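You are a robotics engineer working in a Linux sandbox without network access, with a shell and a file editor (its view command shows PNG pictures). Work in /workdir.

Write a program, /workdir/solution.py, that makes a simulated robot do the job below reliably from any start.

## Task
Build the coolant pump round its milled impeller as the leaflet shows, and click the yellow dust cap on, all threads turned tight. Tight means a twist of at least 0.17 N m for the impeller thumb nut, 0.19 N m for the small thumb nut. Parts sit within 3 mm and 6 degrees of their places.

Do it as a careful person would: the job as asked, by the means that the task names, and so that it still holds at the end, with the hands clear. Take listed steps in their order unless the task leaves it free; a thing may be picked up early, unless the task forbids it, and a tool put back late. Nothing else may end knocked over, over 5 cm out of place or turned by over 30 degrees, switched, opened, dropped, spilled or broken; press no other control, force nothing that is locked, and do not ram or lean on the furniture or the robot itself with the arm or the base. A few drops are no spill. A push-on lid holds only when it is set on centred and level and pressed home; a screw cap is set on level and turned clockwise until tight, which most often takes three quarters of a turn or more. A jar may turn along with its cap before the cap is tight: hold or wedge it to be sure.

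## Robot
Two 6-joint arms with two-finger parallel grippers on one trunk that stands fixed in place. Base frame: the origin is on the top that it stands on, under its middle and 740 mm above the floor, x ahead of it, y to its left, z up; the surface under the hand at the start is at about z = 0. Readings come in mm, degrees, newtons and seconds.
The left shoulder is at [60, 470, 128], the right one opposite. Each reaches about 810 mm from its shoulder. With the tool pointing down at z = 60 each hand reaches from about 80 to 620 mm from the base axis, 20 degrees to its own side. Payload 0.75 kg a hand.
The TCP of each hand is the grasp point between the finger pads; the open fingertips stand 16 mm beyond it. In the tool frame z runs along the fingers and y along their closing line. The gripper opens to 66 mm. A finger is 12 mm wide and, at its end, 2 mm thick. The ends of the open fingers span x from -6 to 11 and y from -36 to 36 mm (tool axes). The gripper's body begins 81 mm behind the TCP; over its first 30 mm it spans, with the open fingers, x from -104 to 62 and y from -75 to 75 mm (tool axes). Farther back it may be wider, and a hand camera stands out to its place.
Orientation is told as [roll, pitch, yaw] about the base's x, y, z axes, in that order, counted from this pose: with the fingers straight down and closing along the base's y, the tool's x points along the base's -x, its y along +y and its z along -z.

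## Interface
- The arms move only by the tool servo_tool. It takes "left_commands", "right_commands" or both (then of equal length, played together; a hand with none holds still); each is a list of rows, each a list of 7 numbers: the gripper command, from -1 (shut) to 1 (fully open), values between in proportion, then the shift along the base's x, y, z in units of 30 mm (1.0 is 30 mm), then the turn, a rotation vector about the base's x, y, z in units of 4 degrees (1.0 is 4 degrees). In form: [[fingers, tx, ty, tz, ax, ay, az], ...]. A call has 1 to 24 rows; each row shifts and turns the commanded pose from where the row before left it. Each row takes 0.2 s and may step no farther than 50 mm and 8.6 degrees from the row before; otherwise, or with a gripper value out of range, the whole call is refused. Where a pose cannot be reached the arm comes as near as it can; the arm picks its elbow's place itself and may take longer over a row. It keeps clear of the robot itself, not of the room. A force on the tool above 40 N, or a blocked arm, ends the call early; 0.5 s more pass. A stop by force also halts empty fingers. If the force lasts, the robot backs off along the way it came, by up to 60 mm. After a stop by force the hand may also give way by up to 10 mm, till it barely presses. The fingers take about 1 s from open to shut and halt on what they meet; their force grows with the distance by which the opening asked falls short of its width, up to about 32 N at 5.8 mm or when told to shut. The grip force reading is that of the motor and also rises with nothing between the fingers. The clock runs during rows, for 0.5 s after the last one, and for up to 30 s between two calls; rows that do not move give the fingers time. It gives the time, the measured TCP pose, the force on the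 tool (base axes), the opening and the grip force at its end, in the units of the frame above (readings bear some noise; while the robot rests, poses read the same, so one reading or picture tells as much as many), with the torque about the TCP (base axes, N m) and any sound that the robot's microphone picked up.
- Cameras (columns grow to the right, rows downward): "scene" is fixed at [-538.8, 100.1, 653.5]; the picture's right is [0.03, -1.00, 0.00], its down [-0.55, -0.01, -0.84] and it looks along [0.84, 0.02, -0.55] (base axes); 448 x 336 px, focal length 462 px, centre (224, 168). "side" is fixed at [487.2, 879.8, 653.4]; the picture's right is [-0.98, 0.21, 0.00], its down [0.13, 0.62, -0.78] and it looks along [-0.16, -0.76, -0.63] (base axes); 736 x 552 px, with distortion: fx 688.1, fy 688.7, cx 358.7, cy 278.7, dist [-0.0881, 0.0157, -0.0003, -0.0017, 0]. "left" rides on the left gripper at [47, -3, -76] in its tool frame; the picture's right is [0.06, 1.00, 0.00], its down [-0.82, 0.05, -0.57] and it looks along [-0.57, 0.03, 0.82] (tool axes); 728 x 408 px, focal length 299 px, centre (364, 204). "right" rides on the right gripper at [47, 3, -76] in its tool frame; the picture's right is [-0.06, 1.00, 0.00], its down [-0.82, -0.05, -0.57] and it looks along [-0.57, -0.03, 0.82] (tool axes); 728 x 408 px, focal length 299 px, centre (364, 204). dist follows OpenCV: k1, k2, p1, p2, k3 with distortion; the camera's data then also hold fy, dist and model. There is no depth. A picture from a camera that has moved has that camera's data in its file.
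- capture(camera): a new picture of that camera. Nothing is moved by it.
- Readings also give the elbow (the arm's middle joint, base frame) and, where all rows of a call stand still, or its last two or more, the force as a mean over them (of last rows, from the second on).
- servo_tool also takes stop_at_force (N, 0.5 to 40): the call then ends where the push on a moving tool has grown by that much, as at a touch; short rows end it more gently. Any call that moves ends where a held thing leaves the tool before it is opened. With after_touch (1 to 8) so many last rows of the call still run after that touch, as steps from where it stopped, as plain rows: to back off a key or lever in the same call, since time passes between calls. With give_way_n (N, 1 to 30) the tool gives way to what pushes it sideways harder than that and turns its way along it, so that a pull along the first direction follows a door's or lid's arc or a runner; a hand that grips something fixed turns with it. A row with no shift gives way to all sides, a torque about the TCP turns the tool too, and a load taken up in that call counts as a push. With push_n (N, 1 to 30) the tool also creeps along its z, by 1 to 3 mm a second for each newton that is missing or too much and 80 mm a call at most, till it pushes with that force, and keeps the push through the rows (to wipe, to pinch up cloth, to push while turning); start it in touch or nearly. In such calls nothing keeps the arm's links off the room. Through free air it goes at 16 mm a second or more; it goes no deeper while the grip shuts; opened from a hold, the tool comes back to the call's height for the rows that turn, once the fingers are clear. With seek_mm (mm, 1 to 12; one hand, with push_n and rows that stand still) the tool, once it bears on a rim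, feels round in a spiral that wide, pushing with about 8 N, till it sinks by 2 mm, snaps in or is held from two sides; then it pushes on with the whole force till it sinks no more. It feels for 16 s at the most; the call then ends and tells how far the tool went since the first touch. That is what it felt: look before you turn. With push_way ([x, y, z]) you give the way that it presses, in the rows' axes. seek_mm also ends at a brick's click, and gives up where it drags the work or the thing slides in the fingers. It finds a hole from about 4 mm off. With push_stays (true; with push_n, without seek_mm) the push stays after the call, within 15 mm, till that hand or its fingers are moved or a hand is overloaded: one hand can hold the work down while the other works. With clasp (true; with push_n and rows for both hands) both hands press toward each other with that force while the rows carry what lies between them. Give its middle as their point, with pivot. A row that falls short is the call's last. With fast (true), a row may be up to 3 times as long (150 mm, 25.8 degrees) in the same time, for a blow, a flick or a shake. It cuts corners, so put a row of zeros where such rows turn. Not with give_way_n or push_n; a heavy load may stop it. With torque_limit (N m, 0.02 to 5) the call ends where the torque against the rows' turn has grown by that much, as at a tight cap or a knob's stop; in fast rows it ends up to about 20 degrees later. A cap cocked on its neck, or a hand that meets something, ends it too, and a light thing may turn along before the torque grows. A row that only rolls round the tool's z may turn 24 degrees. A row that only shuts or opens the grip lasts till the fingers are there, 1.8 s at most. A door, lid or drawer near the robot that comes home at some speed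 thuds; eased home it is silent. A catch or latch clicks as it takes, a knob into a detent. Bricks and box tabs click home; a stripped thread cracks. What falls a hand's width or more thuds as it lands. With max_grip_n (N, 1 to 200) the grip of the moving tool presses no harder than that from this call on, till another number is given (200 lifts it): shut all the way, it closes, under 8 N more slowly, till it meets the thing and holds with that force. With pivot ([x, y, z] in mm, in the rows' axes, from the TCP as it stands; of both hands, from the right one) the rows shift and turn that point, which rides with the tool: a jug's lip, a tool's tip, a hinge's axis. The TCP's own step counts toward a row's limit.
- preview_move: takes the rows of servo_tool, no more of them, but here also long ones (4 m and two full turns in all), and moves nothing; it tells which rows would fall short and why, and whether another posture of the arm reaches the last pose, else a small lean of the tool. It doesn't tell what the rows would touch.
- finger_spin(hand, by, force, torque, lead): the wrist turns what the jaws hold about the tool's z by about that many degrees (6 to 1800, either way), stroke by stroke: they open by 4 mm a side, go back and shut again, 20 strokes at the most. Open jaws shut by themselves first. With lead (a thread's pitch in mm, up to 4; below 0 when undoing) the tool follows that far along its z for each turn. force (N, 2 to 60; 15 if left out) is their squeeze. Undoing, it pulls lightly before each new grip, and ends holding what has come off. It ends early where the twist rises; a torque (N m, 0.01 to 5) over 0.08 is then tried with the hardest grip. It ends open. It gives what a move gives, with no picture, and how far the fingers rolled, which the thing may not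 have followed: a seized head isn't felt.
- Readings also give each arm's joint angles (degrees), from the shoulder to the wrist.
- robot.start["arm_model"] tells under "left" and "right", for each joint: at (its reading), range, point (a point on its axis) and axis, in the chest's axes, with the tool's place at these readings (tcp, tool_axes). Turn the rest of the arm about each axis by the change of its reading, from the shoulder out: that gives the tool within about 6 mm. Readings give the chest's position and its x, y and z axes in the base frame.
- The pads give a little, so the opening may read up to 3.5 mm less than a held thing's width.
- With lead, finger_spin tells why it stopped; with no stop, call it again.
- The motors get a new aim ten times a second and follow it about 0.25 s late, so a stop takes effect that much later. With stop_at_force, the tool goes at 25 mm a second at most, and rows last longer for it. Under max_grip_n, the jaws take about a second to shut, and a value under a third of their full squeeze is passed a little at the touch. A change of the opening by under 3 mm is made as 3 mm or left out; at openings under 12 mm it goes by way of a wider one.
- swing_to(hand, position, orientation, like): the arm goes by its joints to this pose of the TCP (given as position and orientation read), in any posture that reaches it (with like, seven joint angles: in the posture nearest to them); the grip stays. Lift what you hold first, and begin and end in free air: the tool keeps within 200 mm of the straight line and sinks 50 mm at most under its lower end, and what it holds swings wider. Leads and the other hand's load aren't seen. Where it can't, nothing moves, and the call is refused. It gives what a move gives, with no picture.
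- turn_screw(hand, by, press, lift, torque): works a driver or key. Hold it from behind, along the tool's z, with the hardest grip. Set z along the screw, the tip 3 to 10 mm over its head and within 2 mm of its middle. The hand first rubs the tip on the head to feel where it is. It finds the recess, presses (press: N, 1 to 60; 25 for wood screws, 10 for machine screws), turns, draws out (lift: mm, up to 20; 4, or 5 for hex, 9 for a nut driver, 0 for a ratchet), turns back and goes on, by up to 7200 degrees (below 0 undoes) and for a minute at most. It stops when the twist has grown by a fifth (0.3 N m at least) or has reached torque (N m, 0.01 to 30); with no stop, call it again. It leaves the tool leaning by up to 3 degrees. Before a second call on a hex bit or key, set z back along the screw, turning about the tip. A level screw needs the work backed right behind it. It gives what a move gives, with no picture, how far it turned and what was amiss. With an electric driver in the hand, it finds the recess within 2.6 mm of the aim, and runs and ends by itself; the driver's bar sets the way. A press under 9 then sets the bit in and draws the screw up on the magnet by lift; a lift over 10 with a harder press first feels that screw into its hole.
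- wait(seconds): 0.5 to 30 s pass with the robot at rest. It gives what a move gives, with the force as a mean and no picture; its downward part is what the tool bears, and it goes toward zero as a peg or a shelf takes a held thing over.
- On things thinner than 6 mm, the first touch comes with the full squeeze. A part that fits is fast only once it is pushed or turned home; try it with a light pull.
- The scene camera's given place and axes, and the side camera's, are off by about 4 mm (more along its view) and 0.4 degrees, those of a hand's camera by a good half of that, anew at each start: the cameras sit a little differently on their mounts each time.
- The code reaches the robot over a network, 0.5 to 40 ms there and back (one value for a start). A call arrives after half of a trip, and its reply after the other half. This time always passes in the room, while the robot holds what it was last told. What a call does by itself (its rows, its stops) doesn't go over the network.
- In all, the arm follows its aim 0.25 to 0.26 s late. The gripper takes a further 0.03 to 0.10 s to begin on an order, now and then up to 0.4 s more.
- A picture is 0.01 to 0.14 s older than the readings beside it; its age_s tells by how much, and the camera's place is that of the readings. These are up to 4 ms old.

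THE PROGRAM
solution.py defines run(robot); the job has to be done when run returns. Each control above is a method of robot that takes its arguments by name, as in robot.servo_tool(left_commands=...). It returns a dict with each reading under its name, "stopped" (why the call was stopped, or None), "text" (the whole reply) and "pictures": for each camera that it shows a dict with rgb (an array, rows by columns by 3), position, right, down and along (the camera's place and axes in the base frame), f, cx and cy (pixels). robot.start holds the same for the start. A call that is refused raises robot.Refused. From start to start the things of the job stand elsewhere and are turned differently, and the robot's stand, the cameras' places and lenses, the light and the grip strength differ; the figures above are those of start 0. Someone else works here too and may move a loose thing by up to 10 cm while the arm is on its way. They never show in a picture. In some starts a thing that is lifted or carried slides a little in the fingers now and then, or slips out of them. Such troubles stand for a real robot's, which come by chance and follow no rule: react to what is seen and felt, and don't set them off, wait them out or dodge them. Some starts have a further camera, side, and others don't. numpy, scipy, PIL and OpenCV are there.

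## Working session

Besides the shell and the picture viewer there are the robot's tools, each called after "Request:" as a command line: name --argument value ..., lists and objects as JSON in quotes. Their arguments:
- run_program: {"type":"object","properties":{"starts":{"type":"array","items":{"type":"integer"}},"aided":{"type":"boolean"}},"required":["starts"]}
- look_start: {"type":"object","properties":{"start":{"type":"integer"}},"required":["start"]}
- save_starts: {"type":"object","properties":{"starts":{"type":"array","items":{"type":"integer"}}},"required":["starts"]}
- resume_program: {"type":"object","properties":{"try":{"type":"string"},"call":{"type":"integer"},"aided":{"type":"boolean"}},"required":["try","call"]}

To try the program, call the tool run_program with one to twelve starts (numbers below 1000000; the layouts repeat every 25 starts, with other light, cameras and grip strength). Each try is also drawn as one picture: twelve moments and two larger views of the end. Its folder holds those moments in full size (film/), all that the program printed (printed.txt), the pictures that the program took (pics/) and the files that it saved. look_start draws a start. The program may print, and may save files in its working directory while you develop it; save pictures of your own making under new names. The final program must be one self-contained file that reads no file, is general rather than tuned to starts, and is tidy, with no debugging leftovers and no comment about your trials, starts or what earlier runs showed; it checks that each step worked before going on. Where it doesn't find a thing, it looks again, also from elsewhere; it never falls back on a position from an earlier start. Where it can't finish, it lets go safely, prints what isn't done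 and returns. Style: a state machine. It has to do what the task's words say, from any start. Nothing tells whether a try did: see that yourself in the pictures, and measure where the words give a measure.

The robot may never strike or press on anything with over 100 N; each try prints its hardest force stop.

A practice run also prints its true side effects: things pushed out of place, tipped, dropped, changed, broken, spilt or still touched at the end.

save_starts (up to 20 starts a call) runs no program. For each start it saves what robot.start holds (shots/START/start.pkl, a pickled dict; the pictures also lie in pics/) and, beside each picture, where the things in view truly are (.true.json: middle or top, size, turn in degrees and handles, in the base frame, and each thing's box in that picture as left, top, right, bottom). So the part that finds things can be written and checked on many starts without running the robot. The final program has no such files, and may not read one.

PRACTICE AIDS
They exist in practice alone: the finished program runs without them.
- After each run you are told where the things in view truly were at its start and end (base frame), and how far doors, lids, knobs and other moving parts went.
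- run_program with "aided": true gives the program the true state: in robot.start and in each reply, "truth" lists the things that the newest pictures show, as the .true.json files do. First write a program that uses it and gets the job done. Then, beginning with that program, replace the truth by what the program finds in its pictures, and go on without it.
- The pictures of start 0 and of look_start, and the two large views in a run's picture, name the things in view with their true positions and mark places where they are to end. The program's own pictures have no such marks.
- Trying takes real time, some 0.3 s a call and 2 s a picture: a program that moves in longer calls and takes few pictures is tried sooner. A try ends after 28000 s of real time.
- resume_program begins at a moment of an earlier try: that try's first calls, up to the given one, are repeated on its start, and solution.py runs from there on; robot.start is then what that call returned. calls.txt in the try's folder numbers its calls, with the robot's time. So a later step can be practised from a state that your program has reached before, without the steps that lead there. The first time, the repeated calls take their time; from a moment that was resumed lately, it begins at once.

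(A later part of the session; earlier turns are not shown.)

Request:
run_program --starts '[41020,42012,42024,42001,42003,42006,42007,42009,42011,42016,42018,42021]' --aided true

```text
start 41020: the program ran to its end; ended at 1019 s after 840 calls; force stops 0; side effects: none; picture: runs/048_start41020/film.png
truly, at the start (base frame, mm): shaft seal middle [345.0, 263.0, 5.0], turned -22.0 degrees; bronze spacer middle [426.0, 332.0, 5.0], turned 124.0 degrees; milled impeller middle [505.0, 384.0, 16.0], turned -128.0 degrees; dowel pin middle [55.0, -98.0, 24.0], turned -114.0 degrees; dowel pin middle [35.0, -144.0, 24.0], turned -114.0 degrees; pump casing middle [522.0, 191.0, 20.0], turned 68.0 degrees; inlet cover middle [195.0, -28.0, 19.0], turned -53.0 degrees; impeller thumb nut middle [364.0, 8.0, 11.0], turned 16.0 degrees; dust cap middle [112.0, -242.0, 7.0], turned 147.0 degrees; small thumb nut middle [279.0, 273.0, 8.0], turned -18.0 degrees; small thumb nut middle [124.0, 179.0, 8.0], turned -115.0 degrees; small thumb nut middle [155.0, -182.0, 8.0], turned -22.0 degrees; pump pedestal middle [276.0, 120.0, 51.0], turned -135.0 degrees; leaflet middle [434.0, -174.0, 133.0], turned -146.0 degrees
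truly, at the end (base frame, mm): shaft seal middle [276.0, 120.0, 44.0], turned -53.0 degrees; bronze spacer middle [276.0, 120.0, 53.0], turned 76.0 degrees; milled impeller middle [276.0, 120.0, 73.0], turned -137.0 degrees; dowel pin middle [326.0, 134.0, 46.0], turned -78.0 degrees; dowel pin middle [239.0, 157.0, 46.0], turned -90.0 degrees; pump casing middle [274.0, 118.0, 60.0], turned -135.0 degrees; inlet cover middle [279.0, 131.0, 99.0], turned -15.0 degrees; impeller thumb nut middle [276.0, 120.0, 99.0], turned 61.0 degrees; dust cap middle [275.0, 119.0, 115.0], turned -122.0 degrees; small thumb nut middle [224.0, 107.0, 96.0], turned 7.0 degrees; small thumb nut middle [289.0, 171.0, 96.0], turned -27.0 degrees; small thumb nut middle [313.0, 83.0, 96.0], turned -11.0 degrees; dowel holder middle [45.0, -123.0, 10.0], turned -113.0 degrees; pump pedestal middle [276.0, 120.0, 51.0], turned -135.0 degrees
[261] Trouble: the impeller has slipped out of the fingers
[399] Tight: impeller thumb nut, 0.34 N m, 6.1 turns
[609] Tight: small thumb nut, 0.27 N m, 6.0 turns
[696] Tight: small thumb nut, 0.30 N m, 6.0 turns
[785] Tight: small thumb nut, 0.30 N m, 6.1 turns
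[838] The cap has clicked on.
[840] The pump is built.
calls 840 cpu 114

start 42012: the program ran to its end; ended at 1001 s after 860 calls; force stops 0; side effects: none; picture: runs/048_start42012/film.png
truly, at the start (base frame, mm): shaft seal middle [192.0, 142.0, 5.0], turned -43.0 degrees; bronze spacer middle [282.0, 366.0, 5.0], turned -131.0 degrees; milled impeller middle [364.0, 246.0, 16.0], turned 52.0 degrees; dowel pin middle [66.0, -93.0, 24.0], turned -99.0 degrees; dowel pin middle [57.0, -142.0, 24.0], turned -99.0 degrees; pump casing middle [445.0, 149.0, 20.0], turned -136.0 degrees; inlet cover middle [196.0, -224.0, 19.0], turned 138.0 degrees; impeller thumb nut middle [437.0, -40.0, 11.0], turned 180.0 degrees; dust cap middle [-41.0, -214.0, 7.0], turned 156.0 degrees; small thumb nut middle [301.0, -120.0, 8.0], turned -28.0 degrees; small thumb nut middle [101.0, 194.0, 8.0], turned 61.0 degrees; small thumb nut middle [238.0, -113.0, 8.0], turned -147.0 degrees; pump pedestal middle [276.0, 50.0, 51.0], turned -135.0 degrees; leaflet middle [547.0, -202.0, 133.0], turned -138.0 degrees; dowel holder middle [62.0, -117.0, 10.0], turned -99.0 degrees
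truly, at the end (base frame, mm): shaft seal middle [276.0, 49.0, 44.0], turned -13.0 degrees; bronze spacer middle [276.0, 50.0, 53.0], turned -162.0 degrees; milled impeller middle [276.0, 49.0, 73.0], turned 43.0 degrees; dowel pin middle [326.0, 63.0, 46.0], turned -60.0 degrees; dowel pin middle [239.0, 87.0, 46.0], turned -121.0 degrees; pump casing middle [275.0, 48.0, 60.0], turned -135.0 degrees; inlet cover middle [279.0, 61.0, 99.0], turned -15.0 degrees; impeller thumb nut middle [276.0, 50.0, 99.0], turned -88.0 degrees; dust cap middle [276.0, 49.0, 115.0], turned 111.0 degrees; small thumb nut middle [225.0, 36.0, 96.0], turned 74.0 degrees; small thumb nut middle [313.0, 12.0, 96.0], turned 119.0 degrees; small thumb nut middle [289.0, 101.0, 96.0], turned -71.0 degrees; dowel holder middle [61.0, -119.0, 10.0], turned -100.0 degrees; pump pedestal middle [276.0, 50.0, 51.0], turned -135.0 degrees; leaflet middle [547.0, -202.0, 133.0], turned -138.0 degrees
[409] Tight: impeller thumb nut, 0.33 N m, 6.0 turns
[595] Tight: small thumb nut, 0.30 N m, 6.0 turns
[714] Tight: small thumb nut, 0.29 N m, 6.0 turns
[808] Tight: small thumb nut, 0.29 N m, 6.1 turns
[858] The cap has clicked on.
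[860] The pump is built.
calls 860 cpu 97

start 42024: the program ran to its end; ended at 1013 s after 833 calls; force stops 0; side effects: none; picture: runs/048_start42024/film.png
truly, at the start (base frame, mm): shaft seal middle [200.0, 88.0, 5.0], turned -42.0 degrees; bronze spacer middle [204.0, 163.0, 5.0], turned -37.0 degrees; milled impeller middle [331.0, 361.0, 16.0], turned 168.0 degrees; dowel pin middle [317.0, -244.0, 24.0], turned -77.0 degrees; dowel pin middle [328.0, -293.0, 24.0], turned -77.0 degrees; pump casing middle [526.0, 267.0, 20.0], turned -12.0 degrees; inlet cover middle [293.0, -100.0, 19.0], turned -11.0 degrees; impeller thumb nut middle [293.0, 201.0, 11.0], turned 134.0 degrees; dust cap middle [515.0, -312.0, 7.0], turned -63.0 degrees; small thumb nut middle [486.0, -149.0, 8.0], turned 36.0 degrees; small thumb nut middle [448.0, 157.0, 8.0], turned 90.0 degrees; small thumb nut middle [172.0, 236.0, 8.0], turned -20.0 degrees; pump pedestal middle [310.0, 80.0, 51.0], turned -90.0 degrees; dowel holder middle [322.0, -269.0, 10.0], turned -77.0 degrees; leaflet middle [678.0, -47.0, 133.0], turned -88.0 degrees
truly, at the end (base frame, mm): shaft seal middle [310.0, 80.0, 44.0], turned 88.0 degrees; bronze spacer middle [310.0, 80.0, 53.0], turned -44.0 degrees; milled impeller middle [310.0, 80.0, 73.0], turned 147.0 degrees; dowel pin middle [336.0, 125.0, 46.0], turned -60.0 degrees; dowel pin middle [258.0, 80.0, 46.0], turned -44.0 degrees; pump casing middle [310.0, 78.0, 60.0], turned -90.0 degrees; inlet cover middle [305.0, 91.0, 99.0], turned 30.0 degrees; impeller thumb nut middle [310.0, 80.0, 99.0], turned -177.0 degrees; dust cap middle [311.0, 80.0, 115.0], turned -18.0 degrees; small thumb nut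 middle [284.0, 34.0, 96.0], turned 142.0 degrees; small thumb nut middle [283.0, 126.0, 96.0], turned 117.0 degrees; small thumb nut middle [363.0, 80.0, 96.0], turned 25.0 degrees; dowel holder middle [322.0, -270.0, 10.0], turned -77.0 degrees; pump pedestal middle [310.0, 80.0, 51.0], turned -90.0 degrees
[364] Tight: impeller thumb nut, 0.25 N m, 6.1 turns
[565] Tight: small thumb nut, 0.28 N m, 6.0 turns
[652] Tight: small thumb nut, 0.28 N m, 6.0 turns
[786] Tight: small thumb nut, 0.29 N m, 6.1 turns
[831] The cap has clicked on.
[833] The pump is built.
calls 833 cpu 128

start 42001: the program ran to its end; ended at 845 s after 725 calls; force stops 0; side effects: none; picture: runs/048_start42001/film.png
truly, at the start (base frame, mm): shaft seal middle [285.0, 310.0, 5.0], turned 135.0 degrees; bronze spacer middle [364.0, 406.0, 5.0], turned -119.0 degrees; milled impeller middle [409.0, 349.0, 16.0], turned 99.0 degrees; dowel pin middle [153.0, -97.0, 24.0], turned -110.0 degrees; dowel pin middle [136.0, -144.0, 24.0], turned -110.0 degrees; pump casing middle [559.0, 285.0, 20.0], turned 41.0 degrees; inlet cover middle [77.0, 216.0, 19.0], turned -1.0 degrees; impeller thumb nut middle [355.0, 502.0, 11.0], turned -47.0 degrees; dust cap middle [26.0, -174.0, 7.0], turned -151.0 degrees; small thumb nut middle [105.0, 38.0, 8.0], turned 61.0 degrees; small thumb nut middle [357.0, 16.0, 8.0], turned -138.0 degrees; small thumb nut middle [229.0, -24.0, 8.0], turned 58.0 degrees; pump pedestal middle [276.0, 120.0, 51.0], turned -135.0 degrees; leaflet middle [497.0, -170.0, 133.0], turned -137.0 degrees
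truly, at the end (base frame, mm): shaft seal middle [276.0, 120.0, 44.0], turned 105.0 degrees; bronze spacer middle [276.0, 120.0, 53.0], turned -166.0 degrees; milled impeller middle [276.0, 120.0, 73.0], turned 43.0 degrees; dowel pin middle [239.0, 157.0, 46.0], turned -90.0 degrees; dowel pin middle [326.0, 134.0, 46.0], turned -90.0 degrees; pump casing middle [275.0, 118.0, 60.0], turned -135.0 degrees; inlet cover middle [280.0, 132.0, 99.0], turned -15.0 degrees; impeller thumb nut middle [276.0, 120.0, 99.0], turned -74.0 degrees; dust cap middle [276.0, 120.0, 116.0], turned -122.0 degrees; small thumb nut middle [313.0, 83.0, 96.0], turned 102.0 degrees; small thumb nut middle [225.0, 107.0, 96.0], turned -65.0 degrees; small thumb nut middle [290.0, 171.0, 96.0], turned 129.0 degrees; pump pedestal middle [276.0, 120.0, 51.0], turned -135.0 degrees; dowel holder middle [145.0, -120.0, 10.0], turned -110.0 degrees; leaflet middle [497.0, -170.0, 133.0], turned -137.0 degrees
[327] Tight: impeller thumb nut, 0.36 N m, 6.1 turns
[502] Tight: small thumb nut, 0.32 N m, 6.0 turns
[589] Tight: small thumb nut, 0.38 N m, 6.0 turns
[673] Tight: small thumb nut, 0.27 N m, 6.0 turns
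[723] The cap has clicked on.
[725] The pump is built.
calls 725 cpu 67

start 42003: the program ran to its end; ended at 1035 s after 862 calls; force stops 0; side effects: none; picture: runs/048_start42003/film.png
truly, at the start (base frame, mm): shaft seal middle [318.0, 396.0, 5.0], turned -146.0 degrees; bronze spacer middle [399.0, 24.0, 5.0], turned 161.0 degrees; milled impeller middle [530.0, 250.0, 16.0], turned 62.0 degrees; dowel pin middle [158.0, -93.0, 24.0], turned -121.0 degrees; dowel pin middle [133.0, -136.0, 24.0], turned -121.0 degrees; pump casing middle [424.0, 174.0, 20.0], turned -139.0 degrees; inlet cover middle [221.0, -250.0, 19.0], turned 48.0 degrees; impeller thumb nut middle [387.0, 313.0, 11.0], turned 127.0 degrees; dust cap middle [-44.0, -158.0, 7.0], turned 61.0 degrees; small thumb nut middle [23.0, -218.0, 8.0], turned -119.0 degrees; small thumb nut middle [157.0, 93.0, 8.0], turned 14.0 degrees; small thumb nut middle [166.0, -343.0, 8.0], turned -122.0 degrees; pump pedestal middle [276.0, 50.0, 51.0], turned -135.0 degrees; leaflet middle [556.0, -76.0, 133.0], turned -145.0 degrees; dowel holder middle [145.0, -115.0, 10.0], turned -121.0 degrees
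truly, at the end (base frame, mm): shaft seal middle [276.0, 49.0, 45.0], turned 167.0 degrees; bronze spacer middle [276.0, 49.0, 53.0], turned 131.0 degrees; milled impeller middle [276.0, 50.0, 73.0], turned 43.0 degrees; dowel pin middle [326.0, 63.0, 46.0], turned -105.0 degrees; dowel pin middle [238.0, 86.0, 46.0], turned -121.0 degrees; pump casing middle [274.0, 48.0, 60.0], turned -135.0 degrees; inlet cover middle [263.0, 47.0, 99.0], turned 105.0 degrees; impeller thumb nut middle [276.0, 50.0, 99.0], turned 131.0 degrees; dust cap middle [275.0, 50.0, 115.0], turned 30.0 degrees; small thumb nut middle [289.0, 101.0, 96.0], turned -19.0 degrees; small thumb nut middle [313.0, 12.0, 96.0], turned 116.0 degrees; small thumb nut middle [224.0, 36.0, 96.0], turned -21.0 degrees; dowel holder middle [145.0, -116.0, 10.0], turned -121.0 degrees; pump pedestal middle [276.0, 50.0, 51.0], turned -135.0 degrees
[355] Tight: impeller thumb nut, 0.26 N m, 6.0 turns
[579] Tight: small thumb nut, 0.31 N m, 6.1 turns
[705] Tight: small thumb nut, 0.28 N m, 6.0 turns
[804] Tight: small thumb nut, 0.35 N m, 6.0 turns
[860] The cap has clicked on.
[862] The pump is built.
calls 862 cpu 120

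start 42006: the program ran to its end; ended at 1023 s after 880 calls; force stops 0; side effects: none; picture: runs/048_start42006/film.png
truly, at the start (base frame, mm): shaft seal middle [415.0, 177.0, 5.0], turned -171.0 degrees; bronze spacer middle [217.0, 213.0, 5.0], turned 95.0 degrees; milled impeller middle [537.0, 288.0, 16.0], turned -122.0 degrees; dowel pin middle [7.0, -110.0, 24.0], turned -113.0 degrees; dowel pin middle [-13.0, -156.0, 24.0], turned -113.0 degrees; pump casing middle [388.0, 387.0, 20.0], turned 165.0 degrees; inlet cover middle [204.0, -184.0, 19.0], turned -54.0 degrees; impeller thumb nut middle [107.0, 248.0, 11.0], turned -141.0 degrees; dust cap middle [-37.0, -356.0, 7.0], turned -172.0 degrees; small thumb nut middle [42.0, -279.0, 8.0], turned -110.0 degrees; small thumb nut middle [206.0, 144.0, 8.0], turned 19.0 degrees; small thumb nut middle [321.0, 168.0, 8.0], turned -108.0 degrees; leaflet middle [535.0, -145.0, 133.0], turned -128.0 degrees; pump pedestal middle [240.0, 14.0, 51.0], turned -135.0 degrees
truly, at the end (base frame, mm): shaft seal middle [240.0, 14.0, 44.0], turned 162.0 degrees; bronze spacer middle [240.0, 14.0, 53.0], turned 95.0 degrees; milled impeller middle [240.0, 14.0, 73.0], turned -137.0 degrees; dowel pin middle [290.0, 28.0, 46.0], turned -94.0 degrees; dowel pin middle [203.0, 51.0, 46.0], turned -135.0 degrees; pump casing middle [239.0, 12.0, 60.0], turned -135.0 degrees; inlet cover middle [249.0, 5.0, 99.0], turned -135.0 degrees; impeller thumb nut middle [240.0, 14.0, 99.0], turned -78.0 degrees; dust cap middle [240.0, 14.0, 115.0], turned -96.0 degrees; small thumb nut middle [189.0, 0.0, 96.0], turned -63.0 degrees; small thumb nut middle [278.0, -23.0, 96.0], turned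 29.0 degrees; small thumb nut middle [254.0, 65.0, 96.0], turned -77.0 degrees; dowel holder middle [-1.0, -134.0, 10.0], turned -114.0 degrees; pump pedestal middle [240.0, 14.0, 51.0], turned -135.0 degrees; leaflet middle [535.0, -145.0, 133.0], turned -128.0 degrees
[364] Tight: impeller thumb nut, 0.35 N m, 6.0 turns
[610] Tight: small thumb nut, 0.30 N m, 6.0 turns
[701] Tight: small thumb nut, 0.29 N m, 6.1 turns
[829] Tight: small thumb nut, 0.27 N m, 6.0 turns
[877] The cap has clicked on.
[880] The pump is built.
calls 880 cpu 95

start 42007: the program ran to its end; ended at 753 s after 620 calls; force stops 0; side effects: none; picture: runs/048_start42007/film.png
truly, at the start (base frame, mm): shaft seal middle [387.0, 272.0, 5.0], turned -11.0 degrees; bronze spacer middle [109.0, 99.0, 5.0], turned -153.0 degrees; milled impeller middle [546.0, 375.0, 16.0], turned -17.0 degrees; dowel pin middle [91.0, -169.0, 24.0], turned -143.0 degrees; pump casing middle [501.0, 86.0, 20.0], turned -114.0 degrees; inlet cover middle [272.0, -156.0, 19.0], turned -140.0 degrees; impeller thumb nut middle [403.0, 178.0, 11.0], turned 13.0 degrees; dust cap middle [-33.0, -104.0, 7.0], turned 17.0 degrees; small thumb nut middle [328.0, -62.0, 8.0], turned -47.0 degrees; small thumb nut middle [87.0, -268.0, 8.0], turned -126.0 degrees; small thumb nut middle [-54.0, -204.0, 8.0], turned 158.0 degrees; pump pedestal middle [276.0, 50.0, 51.0], turned -135.0 degrees; leaflet middle [565.0, -203.0, 133.0], turned -136.0 degrees; dowel holder middle [71.0, -184.0, 10.0], turned -143.0 degrees
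truly, at the end (base frame, mm): shaft seal middle [276.0, 49.0, 44.0], turned -43.0 degrees; bronze spacer middle [275.0, 49.0, 53.0], turned -125.0 degrees; milled impeller middle [276.0, 50.0, 73.0], turned -18.0 degrees; dowel pin middle [326.0, 63.0, 46.0], turned -150.0 degrees; dowel pin middle [239.0, 86.0, 46.0], turned -164.0 degrees; pump casing middle [581.0, 48.0, 20.0], turned -112.0 degrees; inlet cover middle [272.0, -156.0, 19.0], turned -140.0 degrees; impeller thumb nut middle [276.0, 50.0, 99.0], turned 47.0 degrees; dust cap middle [-33.0, -104.0, 7.0], turned 17.0 degrees; small thumb nut middle [328.0, -62.0, 8.0], turned -47.0 degrees; small thumb nut middle [87.0, -268.0, 8.0], turned -126.0 degrees; small thumb nut middle [-54.0, -204.0, 8.0], turned 158.0 degrees; dowel holder middle [69.0, -186.0, 10.0], turned -144.0 degrees; pump pedestal middle [276.0, 50.0, 51.0], turned -135.0 degrees; leaflet middle [565.0, -203.0, 133.0], turned -136.0 degrees
[380] Tight: impeller thumb nut, 0.30 N m, 6.1 turns
[616] Giving up: finding the casing has failed 6 times
[620] Not done: casing, inlet cover, small thumb nut, small thumb nut, small thumb nut, dust cap
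calls 620 cpu 101

start 42009: the program ran to its end; ended at 1098 s after 882 calls; force stops 0; side effects: none; picture: runs/048_start42009/film.png
truly, at the start (base frame, mm): shaft seal middle [502.0, 465.0, 5.0], turned 77.0 degrees; bronze spacer middle [264.0, 401.0, 5.0], turned -66.0 degrees; milled impeller middle [365.0, 480.0, 16.0], turned -174.0 degrees; dowel pin middle [198.0, -75.0, 24.0], turned -126.0 degrees; dowel pin middle [169.0, -115.0, 24.0], turned -126.0 degrees; pump casing middle [415.0, 213.0, 20.0], turned 47.0 degrees; inlet cover middle [154.0, -261.0, 19.0], turned 146.0 degrees; impeller thumb nut middle [592.0, 230.0, 11.0], turned -113.0 degrees; dust cap middle [120.0, 82.0, 7.0], turned -142.0 degrees; small thumb nut middle [225.0, 242.0, 8.0], turned 62.0 degrees; small thumb nut middle [166.0, -10.0, 8.0], turned 27.0 degrees; small thumb nut middle [-131.0, -21.0, 8.0], turned -32.0 degrees; pump pedestal middle [276.0, 120.0, 51.0], turned -135.0 degrees; leaflet middle [471.0, -145.0, 133.0], turned -136.0 degrees
truly, at the end (base frame, mm): shaft seal middle [276.0, 120.0, 45.0], turned 13.0 degrees; bronze spacer middle [276.0, 120.0, 53.0], turned -111.0 degrees; milled impeller middle [276.0, 120.0, 73.0], turned 163.0 degrees; dowel pin middle [239.0, 157.0, 46.0], turned -121.0 degrees; dowel pin middle [326.0, 134.0, 46.0], turned -104.0 degrees; pump casing middle [274.0, 119.0, 60.0], turned -135.0 degrees; inlet cover middle [284.0, 111.0, 99.0], turned -135.0 degrees; impeller thumb nut middle [276.0, 120.0, 99.0], turned -81.0 degrees; dust cap middle [276.0, 119.0, 115.0], turned -112.0 degrees; small thumb nut middle [225.0, 106.0, 96.0], turned 133.0 degrees; small thumb nut middle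 [313.0, 83.0, 96.0], turned 36.0 degrees; small thumb nut middle [290.0, 171.0, 96.0], turned -50.0 degrees; pump pedestal middle [276.0, 120.0, 51.0], turned -135.0 degrees; dowel holder middle [185.0, -93.0, 10.0], turned -126.0 degrees; leaflet middle [471.0, -145.0, 133.0], turned -136.0 degrees
[413] Tight: impeller thumb nut, 0.25 N m, 6.0 turns
[626] Tight: small thumb nut, 0.38 N m, 6.1 turns
[751] Tight: small thumb nut, 0.31 N m, 6.1 turns
[837] Tight: small thumb nut, 0.31 N m, 6.1 turns
[880] The cap has clicked on.
[882] The pump is built.
calls 882 cpu 150

start 42011: the program ran to its end; ended at 996 s after 864 calls; force stops 0; side effects: none; picture: runs/048_start42011/film.png
truly, at the start (base frame, mm): shaft seal middle [394.0, 376.0, 5.0], turned 46.0 degrees; bronze spacer middle [315.0, 475.0, 5.0], turned 33.0 degrees; milled impeller middle [600.0, 254.0, 16.0], turned 127.0 degrees; dowel pin middle [118.0, -49.0, 24.0], turned -133.0 degrees; pump casing middle [478.0, 160.0, 20.0], turned -128.0 degrees; inlet cover middle [383.0, -36.0, 19.0], turned 130.0 degrees; impeller thumb nut middle [458.0, 379.0, 11.0], turned 150.0 degrees; dust cap middle [106.0, 86.0, 7.0], turned 72.0 degrees; small thumb nut middle [202.0, 24.0, 8.0], turned 155.0 degrees; small thumb nut middle [4.0, -109.0, 8.0], turned -107.0 degrees; small thumb nut middle [191.0, -248.0, 8.0], turned 122.0 degrees; pump pedestal middle [276.0, 120.0, 51.0], turned -135.0 degrees; dowel holder middle [135.0, -31.0, 10.0], turned -133.0 degrees
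truly, at the end (base frame, mm): shaft seal middle [276.0, 120.0, 44.0], turned 1.0 degrees; bronze spacer middle [276.0, 120.0, 53.0], turned -27.0 degrees; milled impeller middle [276.0, 120.0, 73.0], turned 104.0 degrees; dowel pin middle [239.0, 157.0, 46.0], turned -105.0 degrees; pump casing middle [275.0, 118.0, 60.0], turned -135.0 degrees; inlet cover middle [265.0, 117.0, 99.0], turned 105.0 degrees; impeller thumb nut middle [276.0, 120.0, 99.0], turned 154.0 degrees; dust cap middle [277.0, 120.0, 116.0], turned 87.0 degrees; small thumb nut middle [313.0, 83.0, 96.0], turned -128.0 degrees; small thumb nut middle [225.0, 107.0, 96.0], turned -35.0 degrees; small thumb nut middle [290.0, 171.0, 96.0], turned -132.0 degrees; pump pedestal middle [276.0, 120.0, 51.0], turned -135.0 degrees; dowel holder middle [135.0, -31.0, 10.0], turned -133.0 degrees
[375] Tight: impeller thumb nut, 0.28 N m, 6.0 turns
[548] Tight: small thumb nut, 0.27 N m, 6.0 turns
[685] Tight: small thumb nut, 0.27 N m, 6.1 turns
[814] Tight: small thumb nut, 0.36 N m, 6.0 turns
[862] The cap has clicked on.
[864] The pump is built.
calls 864 cpu 104

start 42016: the program ran to its end; ended at 1020 s after 846 calls; force stops 0; side effects: none; picture: runs/048_start42016/film.png
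truly, at the start (base frame, mm): shaft seal middle [194.0, 32.0, 5.0], turned -166.0 degrees; bronze spacer middle [185.0, 268.0, 5.0], turned 89.0 degrees; milled impeller middle [82.0, 170.0, 16.0], turned 0.0 degrees; dowel pin middle [219.0, -254.0, 24.0], turned -59.0 degrees; dowel pin middle [245.0, -296.0, 24.0], turned -59.0 degrees; pump casing middle [427.0, 337.0, 20.0], turned 101.0 degrees; inlet cover middle [247.0, -102.0, 19.0], turned 75.0 degrees; impeller thumb nut middle [514.0, 439.0, 11.0], turned -42.0 degrees; dust cap middle [381.0, -266.0, 7.0], turned 5.0 degrees; small thumb nut middle [125.0, 52.0, 8.0], turned 178.0 degrees; small thumb nut middle [483.0, 166.0, 8.0], turned 108.0 degrees; small thumb nut middle [411.0, -66.0, 8.0], turned 89.0 degrees; pump pedestal middle [310.0, 80.0, 51.0], turned -90.0 degrees; dowel holder middle [232.0, -275.0, 10.0], turned -59.0 degrees; leaflet middle [691.0, 93.0, 133.0], turned -90.0 degrees
truly, at the end (base frame, mm): shaft seal middle [309.0, 80.0, 45.0], turned 178.0 degrees; bronze spacer middle [310.0, 80.0, 53.0], turned 87.0 degrees; milled impeller middle [310.0, 80.0, 73.0], turned 26.0 degrees; dowel pin middle [336.0, 125.0, 46.0], turned -61.0 degrees; dowel pin middle [258.0, 80.0, 46.0], turned -45.0 degrees; pump casing middle [311.0, 78.0, 60.0], turned -91.0 degrees; inlet cover middle [304.0, 90.0, 99.0], turned 30.0 degrees; impeller thumb nut middle [310.0, 80.0, 99.0], turned -55.0 degrees; dust cap middle [310.0, 80.0, 115.0], turned 36.0 degrees; small thumb nut middle [363.0, 80.0, 96.0], turned -98.0 degrees; small thumb nut middle [283.0, 34.0, 96.0], turned 166.0 degrees; small thumb nut middle [284.0, 126.0, 96.0], turned 131.0 degrees; dowel holder middle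 [234.0, -276.0, 10.0], turned -59.0 degrees; pump pedestal middle [310.0, 80.0, 51.0], turned -90.0 degrees
[367] Tight: impeller thumb nut, 0.24 N m, 6.2 turns
[567] Tight: small thumb nut, 0.33 N m, 6.1 turns
[688] Tight: small thumb nut, 0.29 N m, 6.0 turns
[776] Tight: small thumb nut, 0.29 N m, 6.0 turns
[844] The cap has clicked on.
[846] The pump is built.
calls 846 cpu 116

start 42018: the program ran to its end; ended at 892 s after 774 calls; force stops 0; side effects: none; picture: runs/048_start42018/film.png
truly, at the start (base frame, mm): shaft seal middle [363.0, 42.0, 5.0], turned 71.0 degrees; bronze spacer middle [226.0, 304.0, 5.0], turned -177.0 degrees; milled impeller middle [487.0, 365.0, 16.0], turned -42.0 degrees; dowel pin middle [26.0, -88.0, 24.0], turned -128.0 degrees; dowel pin middle [-5.0, -127.0, 24.0], turned -128.0 degrees; pump casing middle [401.0, 501.0, 20.0], turned 69.0 degrees; inlet cover middle [212.0, -52.0, 19.0], turned 61.0 degrees; impeller thumb nut middle [409.0, 218.0, 11.0], turned 31.0 degrees; dust cap middle [152.0, 56.0, 7.0], turned -122.0 degrees; small thumb nut middle [247.0, 240.0, 8.0], turned -71.0 degrees; small thumb nut middle [-104.0, 57.0, 8.0], turned -118.0 degrees; small thumb nut middle [16.0, -183.0, 8.0], turned 167.0 degrees; leaflet middle [475.0, -148.0, 133.0], turned -139.0 degrees; pump pedestal middle [276.0, 120.0, 51.0], turned -135.0 degrees; dowel holder middle [10.0, -107.0, 10.0], turned -128.0 degrees
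truly, at the end (base frame, mm): shaft seal middle [276.0, 120.0, 44.0], turned 85.0 degrees; bronze spacer middle [276.0, 120.0, 53.0], turned 166.0 degrees; milled impeller middle [276.0, 120.0, 73.0], turned -77.0 degrees; dowel pin middle [326.0, 134.0, 46.0], turned -89.0 degrees; dowel pin middle [239.0, 157.0, 46.0], turned -75.0 degrees; pump casing middle [275.0, 119.0, 60.0], turned -135.0 degrees; inlet cover middle [279.0, 132.0, 99.0], turned -16.0 degrees; impeller thumb nut middle [276.0, 120.0, 99.0], turned 63.0 degrees; dust cap middle [276.0, 120.0, 115.0], turned -77.0 degrees; small thumb nut middle [225.0, 106.0, 96.0], turned -74.0 degrees; small thumb nut middle [290.0, 171.0, 96.0], turned 72.0 degrees; small thumb nut middle [313.0, 83.0, 96.0], turned 163.0 degrees; pump pedestal middle [276.0, 120.0, 51.0], turned -135.0 degrees; leaflet middle [475.0, -148.0, 133.0], turned -139.0 degrees; dowel holder middle [10.0, -107.0, 10.0], turned -128.0 degrees
[332] Tight: impeller thumb nut, 0.30 N m, 6.0 turns
[558] Tight: small thumb nut, 0.30 N m, 6.0 turns
[644] Tight: small thumb nut, 0.35 N m, 6.0 turns
[729] Tight: small thumb nut, 0.29 N m, 6.0 turns
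[772] The cap has clicked on.
[774] The pump is built.
calls 774 cpu 69

start 42021: the program ran to its end; ended at 1016 s after 861 calls; force stops 0; side effects: none; picture: runs/048_start42021/film.png
truly, at the start (base frame, mm): shaft seal middle [124.0, 95.0, 5.0], turned 131.0 degrees; bronze spacer middle [337.0, 386.0, 5.0], turned -168.0 degrees; milled impeller middle [389.0, 191.0, 16.0], turned 135.0 degrees; dowel pin middle [83.0, -280.0, 24.0], turned -139.0 degrees; dowel pin middle [45.0, -313.0, 24.0], turned -139.0 degrees; pump casing middle [477.0, 35.0, 20.0], turned -136.0 degrees; inlet cover middle [181.0, -189.0, 19.0], turned -46.0 degrees; impeller thumb nut middle [464.0, 232.0, 11.0], turned 74.0 degrees; dust cap middle [-144.0, -142.0, 7.0], turned -178.0 degrees; small thumb nut middle [102.0, -27.0, 8.0], turned -52.0 degrees; small thumb nut middle [285.0, 161.0, 8.0], turned -107.0 degrees; small thumb nut middle [-49.0, -347.0, 8.0], turned 123.0 degrees; leaflet middle [559.0, -198.0, 133.0], turned -138.0 degrees; dowel holder middle [64.0, -297.0, 10.0], turned -139.0 degrees
truly, at the end (base frame, mm): shaft seal middle [241.0, 14.0, 44.0], turned 129.0 degrees; bronze spacer middle [241.0, 14.0, 53.0], turned 130.0 degrees; milled impeller middle [241.0, 14.0, 73.0], turned 102.0 degrees; dowel pin middle [291.0, 28.0, 46.0], turned -165.0 degrees; dowel pin middle [204.0, 51.0, 46.0], turned 75.0 degrees; pump casing middle [240.0, 12.0, 60.0], turned -135.0 degrees; inlet cover middle [244.0, 25.0, 99.0], turned -15.0 degrees; impeller thumb nut middle [240.0, 14.0, 99.0], turned 77.0 degrees; dust cap middle [240.0, 14.0, 115.0], turned 137.0 degrees; small thumb nut middle [278.0, -23.0, 96.0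], turned -53.0 degrees; small thumb nut middle [189.0, 0.0, 96.0], turned -79.0 degrees; small thumb nut middle [254.0, 65.0, 96.0], turned 165.0 degrees; dowel holder middle [65.0, -299.0, 10.0], turned -139.0 degrees; pump pedestal middle [240.0, 14.0, 51.0], turned -135.0 degrees; leaflet middle [559.0, -198.0, 133.0], turned -138.0 degrees
[393] Tight: impeller thumb nut, 0.27 N m, 6.1 turns
[574] Tight: small thumb nut, 0.28 N m, 6.0 turns
[693] Tight: small thumb nut, 0.31 N m, 6.0 turns
[758] Trouble: the hand has strayed from the small thumb nut
[806] Tight: small thumb nut, 0.28 N m, 6.0 turns
[859] The cap has clicked on.
[861] The pump is built.
calls 861 cpu 99
```

```bash
cd /workdir && ls && wc -l src/*.py && ls runs | tail -30 && grep -n "" runs/048_start42007/log.txt | wc -l
```

```text
bak
dev
pics
runs
shots
solution.py
src
start0
tmp
    86 src/a_geom.py
   127 src/b_shape.py
   248 src/c_parts.py
   186 src/d_vision.py
   387 src/e_arm.py
   197 src/f_sight.py
   157 src/g_room.py
   277 src/h_plan.py
   581 src/i_job.py
  2246 total
044_start40007
044_start40008
044_start40009
044_start40010
044_start40011
045_start40010
046_start40010
046_start41013
046_start41014
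046_start41015
046_start41016
046_start41017
046_start41018
046_start41019
046_start41020
046_start41021
046_start41022
046_start41023
048_start41020
048_start42001
048_start42003
048_start42006
048_start42007
048_start42009
048_start42011
048_start42012
048_start42016
048_start42018
048_start42021
048_start42024
508
```

```bash
cd /workdir && tar czf bak/v13.tgz src dev && cat src/h_plan.py
```

```text
# ------------------------------------------------------------------ planning

class Step:
    """A part and its seat on the pedestal.

    entry is how far above the seat it first meets what guides it, and rest where it comes to lie by a push
    of that many newtons. A nut is turned down from there, till it is tight at that many N m.
    """

    def __init__(self, kind, place, entry, turns=range(0, 360, 15), push=7, rest=0, pitch=0, tight=0):
        self.kind, self.entry, self.push, self.rest, self.pitch, self.tight = kind, entry, push, rest, pitch, tight
        self.seats = [pose(place, rot_z(turn)) for turn in turns]


STEPS = [Step(SEAL, (0, 0, 40), SHAFT_TOP - 40, push=13),
         Step(SPACER, (0, 0, 49), SHAFT_TOP - 49),
         *(Step(PIN, polar(HOLE_CIRCLE, angle, 26), 14) for angle in HOLES),
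         Step(IMPELLER, (0, 0, 58), SHAFT_TOP - 58, range(30, 390, 60)),
         Step(IMPELLER_NUT, (0, 0, 89), SHAFT_TOP - 89, push=6, rest=7, pitch=1.25, tight=0.17),
         Step(CASING, (0, 0, 40), STUD_TOP - 40, [0]),
         Step(COVER, (0, 0, 80), STUD_TOP - 80, [0, 120, 240]),
         *(Step(NUT, polar(STUD_CIRCLE, angle, 88), STUD_TOP - 88, push=6, rest=6, pitch=1, tight=0.19)
           for angle in STUDS),
         Step(CAP, (0, 0, 108), 10, push=18)]

NEVER = 1e3     # the cost of what cannot be done
DEAD_END = 300  # the cost of leaving a part where no hand can take it on to its seat


def cost_of(choice):
    return choice[0]


def crowding(free):
    """The cost of putting a part down with so little room round it."""
    return np.interp(free, (10, 15, 30, 55), (NEVER, 30, 8, 0))


def tip_for(kind):
    """The point of the tool that is set on a part's axis or wall; nuts turn about the tool's own axis."""
    return TIP * [0, 1, 1] if kind in (NUT, IMPELLER_NUT) else TIP


def opening_for(kind):
    return min(kind.width + 21, Arm.OPEN)


def let_go_at(kind):
    """How wide the fingers open on the pedestal; inside the casing there is little room."""
    return kind.width + (5 if kind is CASING else 8)


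def lift_off(T):
    """From a grasp, the tool goes straight up till the part is free, and then back along its axis."""
    return shifted(T, 24 * UP), shifted(T, 24 * UP) @ pose(-30 * UP)


def grasps(kind):
    """Tool poses in the part's frame, and how far each leans from the part's axis."""
    if kind is not kind.upright:
        return fallen_grasps(kind)
    if kind is CASING:
        spots = [(polar(34, angle), angle + turn) for angle in range(0, 360, 60) for turn in (90, -90)]
    else:
        spots = [(np.zeros(3), turn) for turn in range(0, 360, 60 if kind is IMPELLER else 15)]
    leans, corner = ((0, -8, 8, -16), 0) if kind is CASING else ((0, -8, 8, -16, 16, -24, 24, -30), 1 / 13)
    poses = [pose(spot + UP * (kind.grip_z + abs(lean) * corner), rot_z(turn) @ DOWN @ rot([0, lean, 0]))
             @ pose(-tip_for(kind)) for lean in leans for spot, turn in spots]
    return np.array(poses), np.repeat(np.abs(leans), len(spots))


def fallen_grasps(kind):
    """Like grasps, for a fallen part: across its round wall, at best leaning toward its top with the camera up."""
    poses, leans, middle = [], [], carry(kind.lie, UP * kind.grip_z)
    for lean, flip in [*itertools.product((-20, 0, 10, 20), (0, 180)), (30, 0), (40, 0)]:
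        T = pose(middle, DOWN @ rot([0, lean, 0]) @ rot_z(flip)) @ pose(4 * UP - TIP)
        T = shifted(T, UP * max(0.7 - carry(T, TIP + [(-5, 0, 0), (5, 0, 0)])[:, 2].min(), 0))
        for turn in range(0, 360, kind.period or 15):
            poses.append(pose(axes=rot_z(turn)) @ T)
            leans.append(abs(tilt_of(kind.lie) - lean) + flip / 6)
    return np.array(poses), np.array(leans)


def ways_down(kind, held):
    """Poses in which a load may be put on the table, with their costs: upright, about to stand up, or on its side."""
    hinge = held[1, :3] * [1, 1, 0] / norm(held[1, :2])
    tilts = [(tilt, abs(tilt)) for tilt in range(-kind.totter, kind.totter + 1, 10)]
    tilts += [(tilt + 180, cost) for tilt, cost in tilts] if kind.reversible else []
    for tilt, cost in tilts + [(90, 100), (-90, 100)] * bool(kind.fallen):
        axes = rot(hinge * tilt)
        if -70 < np.degrees(np.arctan2(*(held[:3, :3] @ axes[2])[::2] * (1, -1))) < 50:
            yield pose(-UP * (kind.rim @ axes[2]).min(), axes), cost


def distinct(poses):
    """The numbers of the poses that differ, and for each pose which of them it is."""
    rounded = np.round(poses.reshape(-1, 16) + 1e-4, 2)
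    _, first, back = np.unique(rounded, axis=0, return_index=True, return_inverse=True)
    return first, back.ravel()


class Planner:
    """Chooses arms, grasps and places by their cost: for little room, a stretched elbow and a twisted wrist."""

    def __init__(self, arms, room):
        self.arms, self.room, self.banned = arms, room, []

    def costs(self, arm, poses, lifts, width, elbow, but=(), twist=0):
        """The cost of each tool pose, reached from the given offsets, with an elbow bent that far at least."""
        first, back = distinct(poses)
        ways = np.repeat(poses[first][:, None], lifts.shape[-2], 1)
        ways[..., :3, 3] += lifts[first] if lifts.ndim == 3 else lifts
        angles = arm.angles_for(ways)
        bend = angles[..., 2].min(1)
        possible = arm.allows(angles).all(1) & (bend > elbow)
        cost = np.full(len(ways), NEVER)
        if possible.any():
            room = self.room.clearance(arm, angles[possible].reshape(-1, 6), width, but, load=False)
            room = room.reshape(-1, ways.shape[1]).min(1)
            at = angles[possible, 0]
            cost[possible] = (np.interp(room, (-3, -2.9, 0, 4, 15), (NEVER, 20, 8, 3, 0))
                              + np.maximum(60 - bend[possible], 0) ** 2 / 25 + np.abs(at[:, 3]) / 10
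                              + np.abs(at[:, 5] - twist) / 50 + np.maximum(np.abs(at[:, 5]) - 140, 0) / 3)
        for other, T in self.banned:
            if other is arm:
                cost[norm((ways[:, 0] - T)[:, :3] * [40, 40, 40, 1], axis=(1, 2)) < 12] = NEVER
        return cost[back]

    def edges_in_view(self, arm, kind, grips, poses):
        """How much of the pedestal the camera sees past a part, for each grip of it and each pose of the tool."""
        picture, pedestal = arm.mounted(copy.copy(arm.view), kind.width), self.room.pedestal
        return np.array([picture.visible_edges(pedestal.kind.shape, inverse(T @ arm.mount) @ pedestal.T,
                                               [(kind.shape, inverse(grip @ arm.mount))])[4].sum()
                         for grip, T in zip(grips, poses)])

    def seat_costs(self, arm, step, grips, elbow=44):
        """For each pose of the tool in the part's frame, the cost of setting the part on each of its seats."""
        poses = (self.room.pedestal.T @ np.array(step.seats) @ grips[:, None]).reshape(-1, 4, 4)
        lifts = np.outer((0, 12, step.entry + 30), UP)
        cost = self.costs(arm, poses, lifts, let_go_at(step.kind), elbow, twist=-60 * (step.pitch > 0))
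        able = np.flatnonzero(cost < NEVER)
        if len(able):
            first, back = distinct(poses[able])
            edges = self.edges_in_view(arm, step.kind, grips[able[first] // len(step.seats)],
                                       pose(UP * (step.entry + 5)) @ poses[able[first]])
            cost[able] += np.interp(edges, (10, 20, 35), (25, 6, 0))[back]
        return cost.reshape(len(grips), -1)

    def overview(self, arm, T):
        """A pose near T from which an arm sees much of the pedestal past its load."""
        sight_line = (T @ arm.mount)[:3, 2] * [1, 1, 0]
        sight_line /= norm(sight_line)
        poses = [shifted(T, UP * up - sight_line * back) for back in (0, 30, 60, 90) for up in (0, 30)]
        poses = [T] + [arm.pose_at(angles) for angles in self.in_the_clear(arm, poses[1:], 10)]
        edges = self.edges_in_view(arm, arm.load.kind, [inverse(arm.held)] * len(poses), poses)
        note("  overview", edges, level=1)  #dbg
        return poses[np.minimum(edges, 40).argmax()]

    def fetch_costs(self, arm, kind, poses, elbow, but=()):
        """For each pose of the tool, the cost of taking a kind of thing there."""
        lifts = -poses[:, None, :3, 2] * np.array([0, 15, kind.deep + 40])[:, None]
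        return self.costs(arm, poses, lifts, opening_for(kind), elbow, but)

    def onward_costs(self, arm, step, kind):
        """For each grasp of a kind of thing, the cost of bringing it to its seat without a change of grip."""
        grips, leans = grasps(kind)
        steepest = 0 if step.pitch else 30
        return self.seat_costs(arm, step, inverse(kind.lie) @ grips).min(1) + NEVER * (leans > steepest)

    def plan(self, thing, step, present=None):
        """The arm and the grasp for a thing, and whether they bring it to its seat or only to a better place."""
        kind, choices, best = thing.kind, [], (NEVER / 2, None)
        grips, leans = grasps(kind)
        but = [other for other in self.room.things if other is thing or thing.in_holder and other.kind is HOLDER]
        for arm in self.arms:
            poses = thing.T @ grips
            fetch = self.fetch_costs(arm, kind, poses, 38, but) + (leans / 8) ** 2
            if arm is present:
                fetch += np.minimum(norm(poses[:, :3, :3] - arm.pose[:3, :3], axis=(1, 2)) * 8, 2.5) - 4
            for cost, direct in ((fetch + self.onward_costs(arm, step, kind), True),
                                 (fetch + (60 if kind is PIN else 30), False)):
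                choices.append((cost.min(), arm, grips[cost.argmin()], direct))
        for cost, arm, grip, direct in sorted(choices, key=cost_of):
            if cost < best[0] and not direct:
                cost += np.clip(self.resting_place(arm, step, inverse(grip) @ kind.lie)[0] - 25, 0, DEAD_END)
            best = min(best, (cost, (arm, grip, direct)), key=cost_of)
        return best[1]

    def resting_cells(self, kind, arms):
        """Places on the table with room for a part, apart from each other, and best within reach of these arms."""
        room, chosen = self.room, []
        cells = room.CELLS[room.bare]
        ring = [polar(0.75 * kind.radius, angle, 5) for angle in range(0, 360, 45)]
        cost = crowding(room.free_round(cells[:, None] + ring)) + norm(cells - room.pedestal.T[:3, 3], axis=1) / 100
        for arm in arms:
            distance = norm(cells[:, :2] - arm.linkage.shoulder[:2], axis=1)
            cost += np.interp(distance, (150, 230, 500, 580, 720, 1000), (50, 0, 0, 12, 50, 80))
        while len(chosen) < 16 and cost.min(initial=NEVER) < NEVER / 2:
            chosen.append(cells[cost.argmin()])
            cost[norm(cells - chosen[-1], axis=1) < 15 + 2 * len(chosen)] = NEVER
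        return chosen

    def resting_place(self, arm, step, held):
        """The cost and the pose of a free place for a load, at best one from where a hand can take it to its seat."""
        kind, best, lifts = step.kind, (NEVER / 2, None), np.outer((0, 20, 60), UP)
        grips, leans = grasps(kind)
        onward, builder = min(((self.onward_costs(other, step, kind) + (leans / 8) ** 2, other) for other in self.arms),
                              key=lambda choice: choice[0].min())
        onward -= onward.min()
        grips, onward = grips[onward < 100], onward[onward < 100]
        for cell in self.resting_cells(kind, (arm, builder)):
            upright = np.array([pose(cell, rot_z(turn)) for turn in range(0, 360, 15)])
            later = crowding(self.room.free_round(np.array([carry(T, kind.shape.points[::3]) for T in upright])))
            later += norm(cell - self.room.pedestal.T[:3, 3]) / 100
            if later.min() < best[0]:
                fetch = self.fetch_costs(builder, kind, (upright[:, None] @ grips).reshape(-1, 4, 4), 42)
                later += np.minimum((fetch.reshape(len(upright), -1) + onward).min(1), DEAD_END)
            for way, cost in ways_down(kind, held):
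                if later.min() + cost < best[0]:
                    total = later + cost + self.costs(arm, upright @ way @ inverse(held), lifts, kind.width + 16, 38)
                    best = min(best, (total.min(), upright[total.argmin()] @ way), key=cost_of)
        return best

    def in_the_clear(self, arm, poses, least=40):
        """The angles of those poses that an arm can take with room to spare."""
        angles = arm.angles_for(np.array(poses))
        angles = angles[arm.allows(angles) & (angles[:, 2] > 38)]
        return angles[self.room.clearance(arm, angles, arm.OPEN) > least] if len(angles) else angles

    def hover(self, arm, thing, T):
        """Angles from which the camera sees all of a thing that is to be gripped at pose T."""
        kind = thing.kind
        wide, back = (45 if kind.upright is PIN else kind.radius), kind.deep + 45
        poses = [T @ pose([side * wide, 0, -back - far * wide])
                 for side, far in ((0.5, 0.8), (0, 0.8), (0.5, 0), (0, 0))]
        return [*self.in_the_clear(arm, poses, 15), arm.angles_for(poses[-1])][0]

    def round_shoulder(self, arm, radius, angle, height, twist=0):
        """An upright tool pose; the angle counts from straight ahead toward the other arm."""
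        angle *= -np.sign(arm.linkage.shoulder[1])
        return pose(arm.linkage.shoulder * [1, 1, 0] + polar(radius, angle, height), rot_z(angle + twist) @ DOWN)

    def parking(self, arm, twist=0):
        poses = [self.round_shoulder(arm, radius, angle, 250, twist)
                 for radius in (210, 170) for angle in (45, 65, 85, 105)]
        return [*self.in_the_clear(arm, poses), arm.angles_for(poses[-1])][0]

    def pedestal_views(self, arm):
        """Angles from which an arm's camera sees the pedestal, from different sides."""
        middle = self.room.pedestal.T[:3, 3]
        way = bearing(middle - arm.linkage.shoulder)
        middle = middle - polar(max(norm((middle - arm.linkage.shoulder)[:2]) - 510, 0), way)
        views = (0, 185), (70, 185), (-70, 185), (-35, 230), (35, 230), (0, 260)
        return self.in_the_clear(arm, [pose(middle - polar(60, way + turn) + UP * height, rot_z(way + turn) @ DOWN)
                                       for turn, height in views], 25)

    def lookout(self, hints):
        """The arm and the angles from which most is seen of what has not been searched, above all near the hints."""
        cells = self.room.CELLS[::2, ::2][~self.room.searched[::2, ::2]]
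        cells = cells[self.room.gap(cells[:, None] + UP, np.zeros(1)) > 5]
        interest = sum(weight * np.exp(-(norm(cells[:, :2] - place[:2], axis=1) / spread) ** 2)
                       for place, spread, weight in hints)
        best = (0.5, None, None)
        for arm in self.arms:
            picture = copy.copy(arm.view)
            poses = [self.round_shoulder(arm, radius, angle, 230, twist) for radius in (220, 340, 460)
                     for angle in range(-25, 140, 20) for twist in range(-150, 151, 60)]
            for angles in self.in_the_clear(arm, poses):
                picture.camera = arm.pose_at(angles) @ arm.mount
                effort = 1 + np.abs(angles - arm.angles).max() / 400
                gain = interest[self.room.in_view(picture, cells, 0.75)].sum() / effort
                best = max(best, (gain, arm, angles), key=lambda choice: choice[0])
        return best[1:]
```

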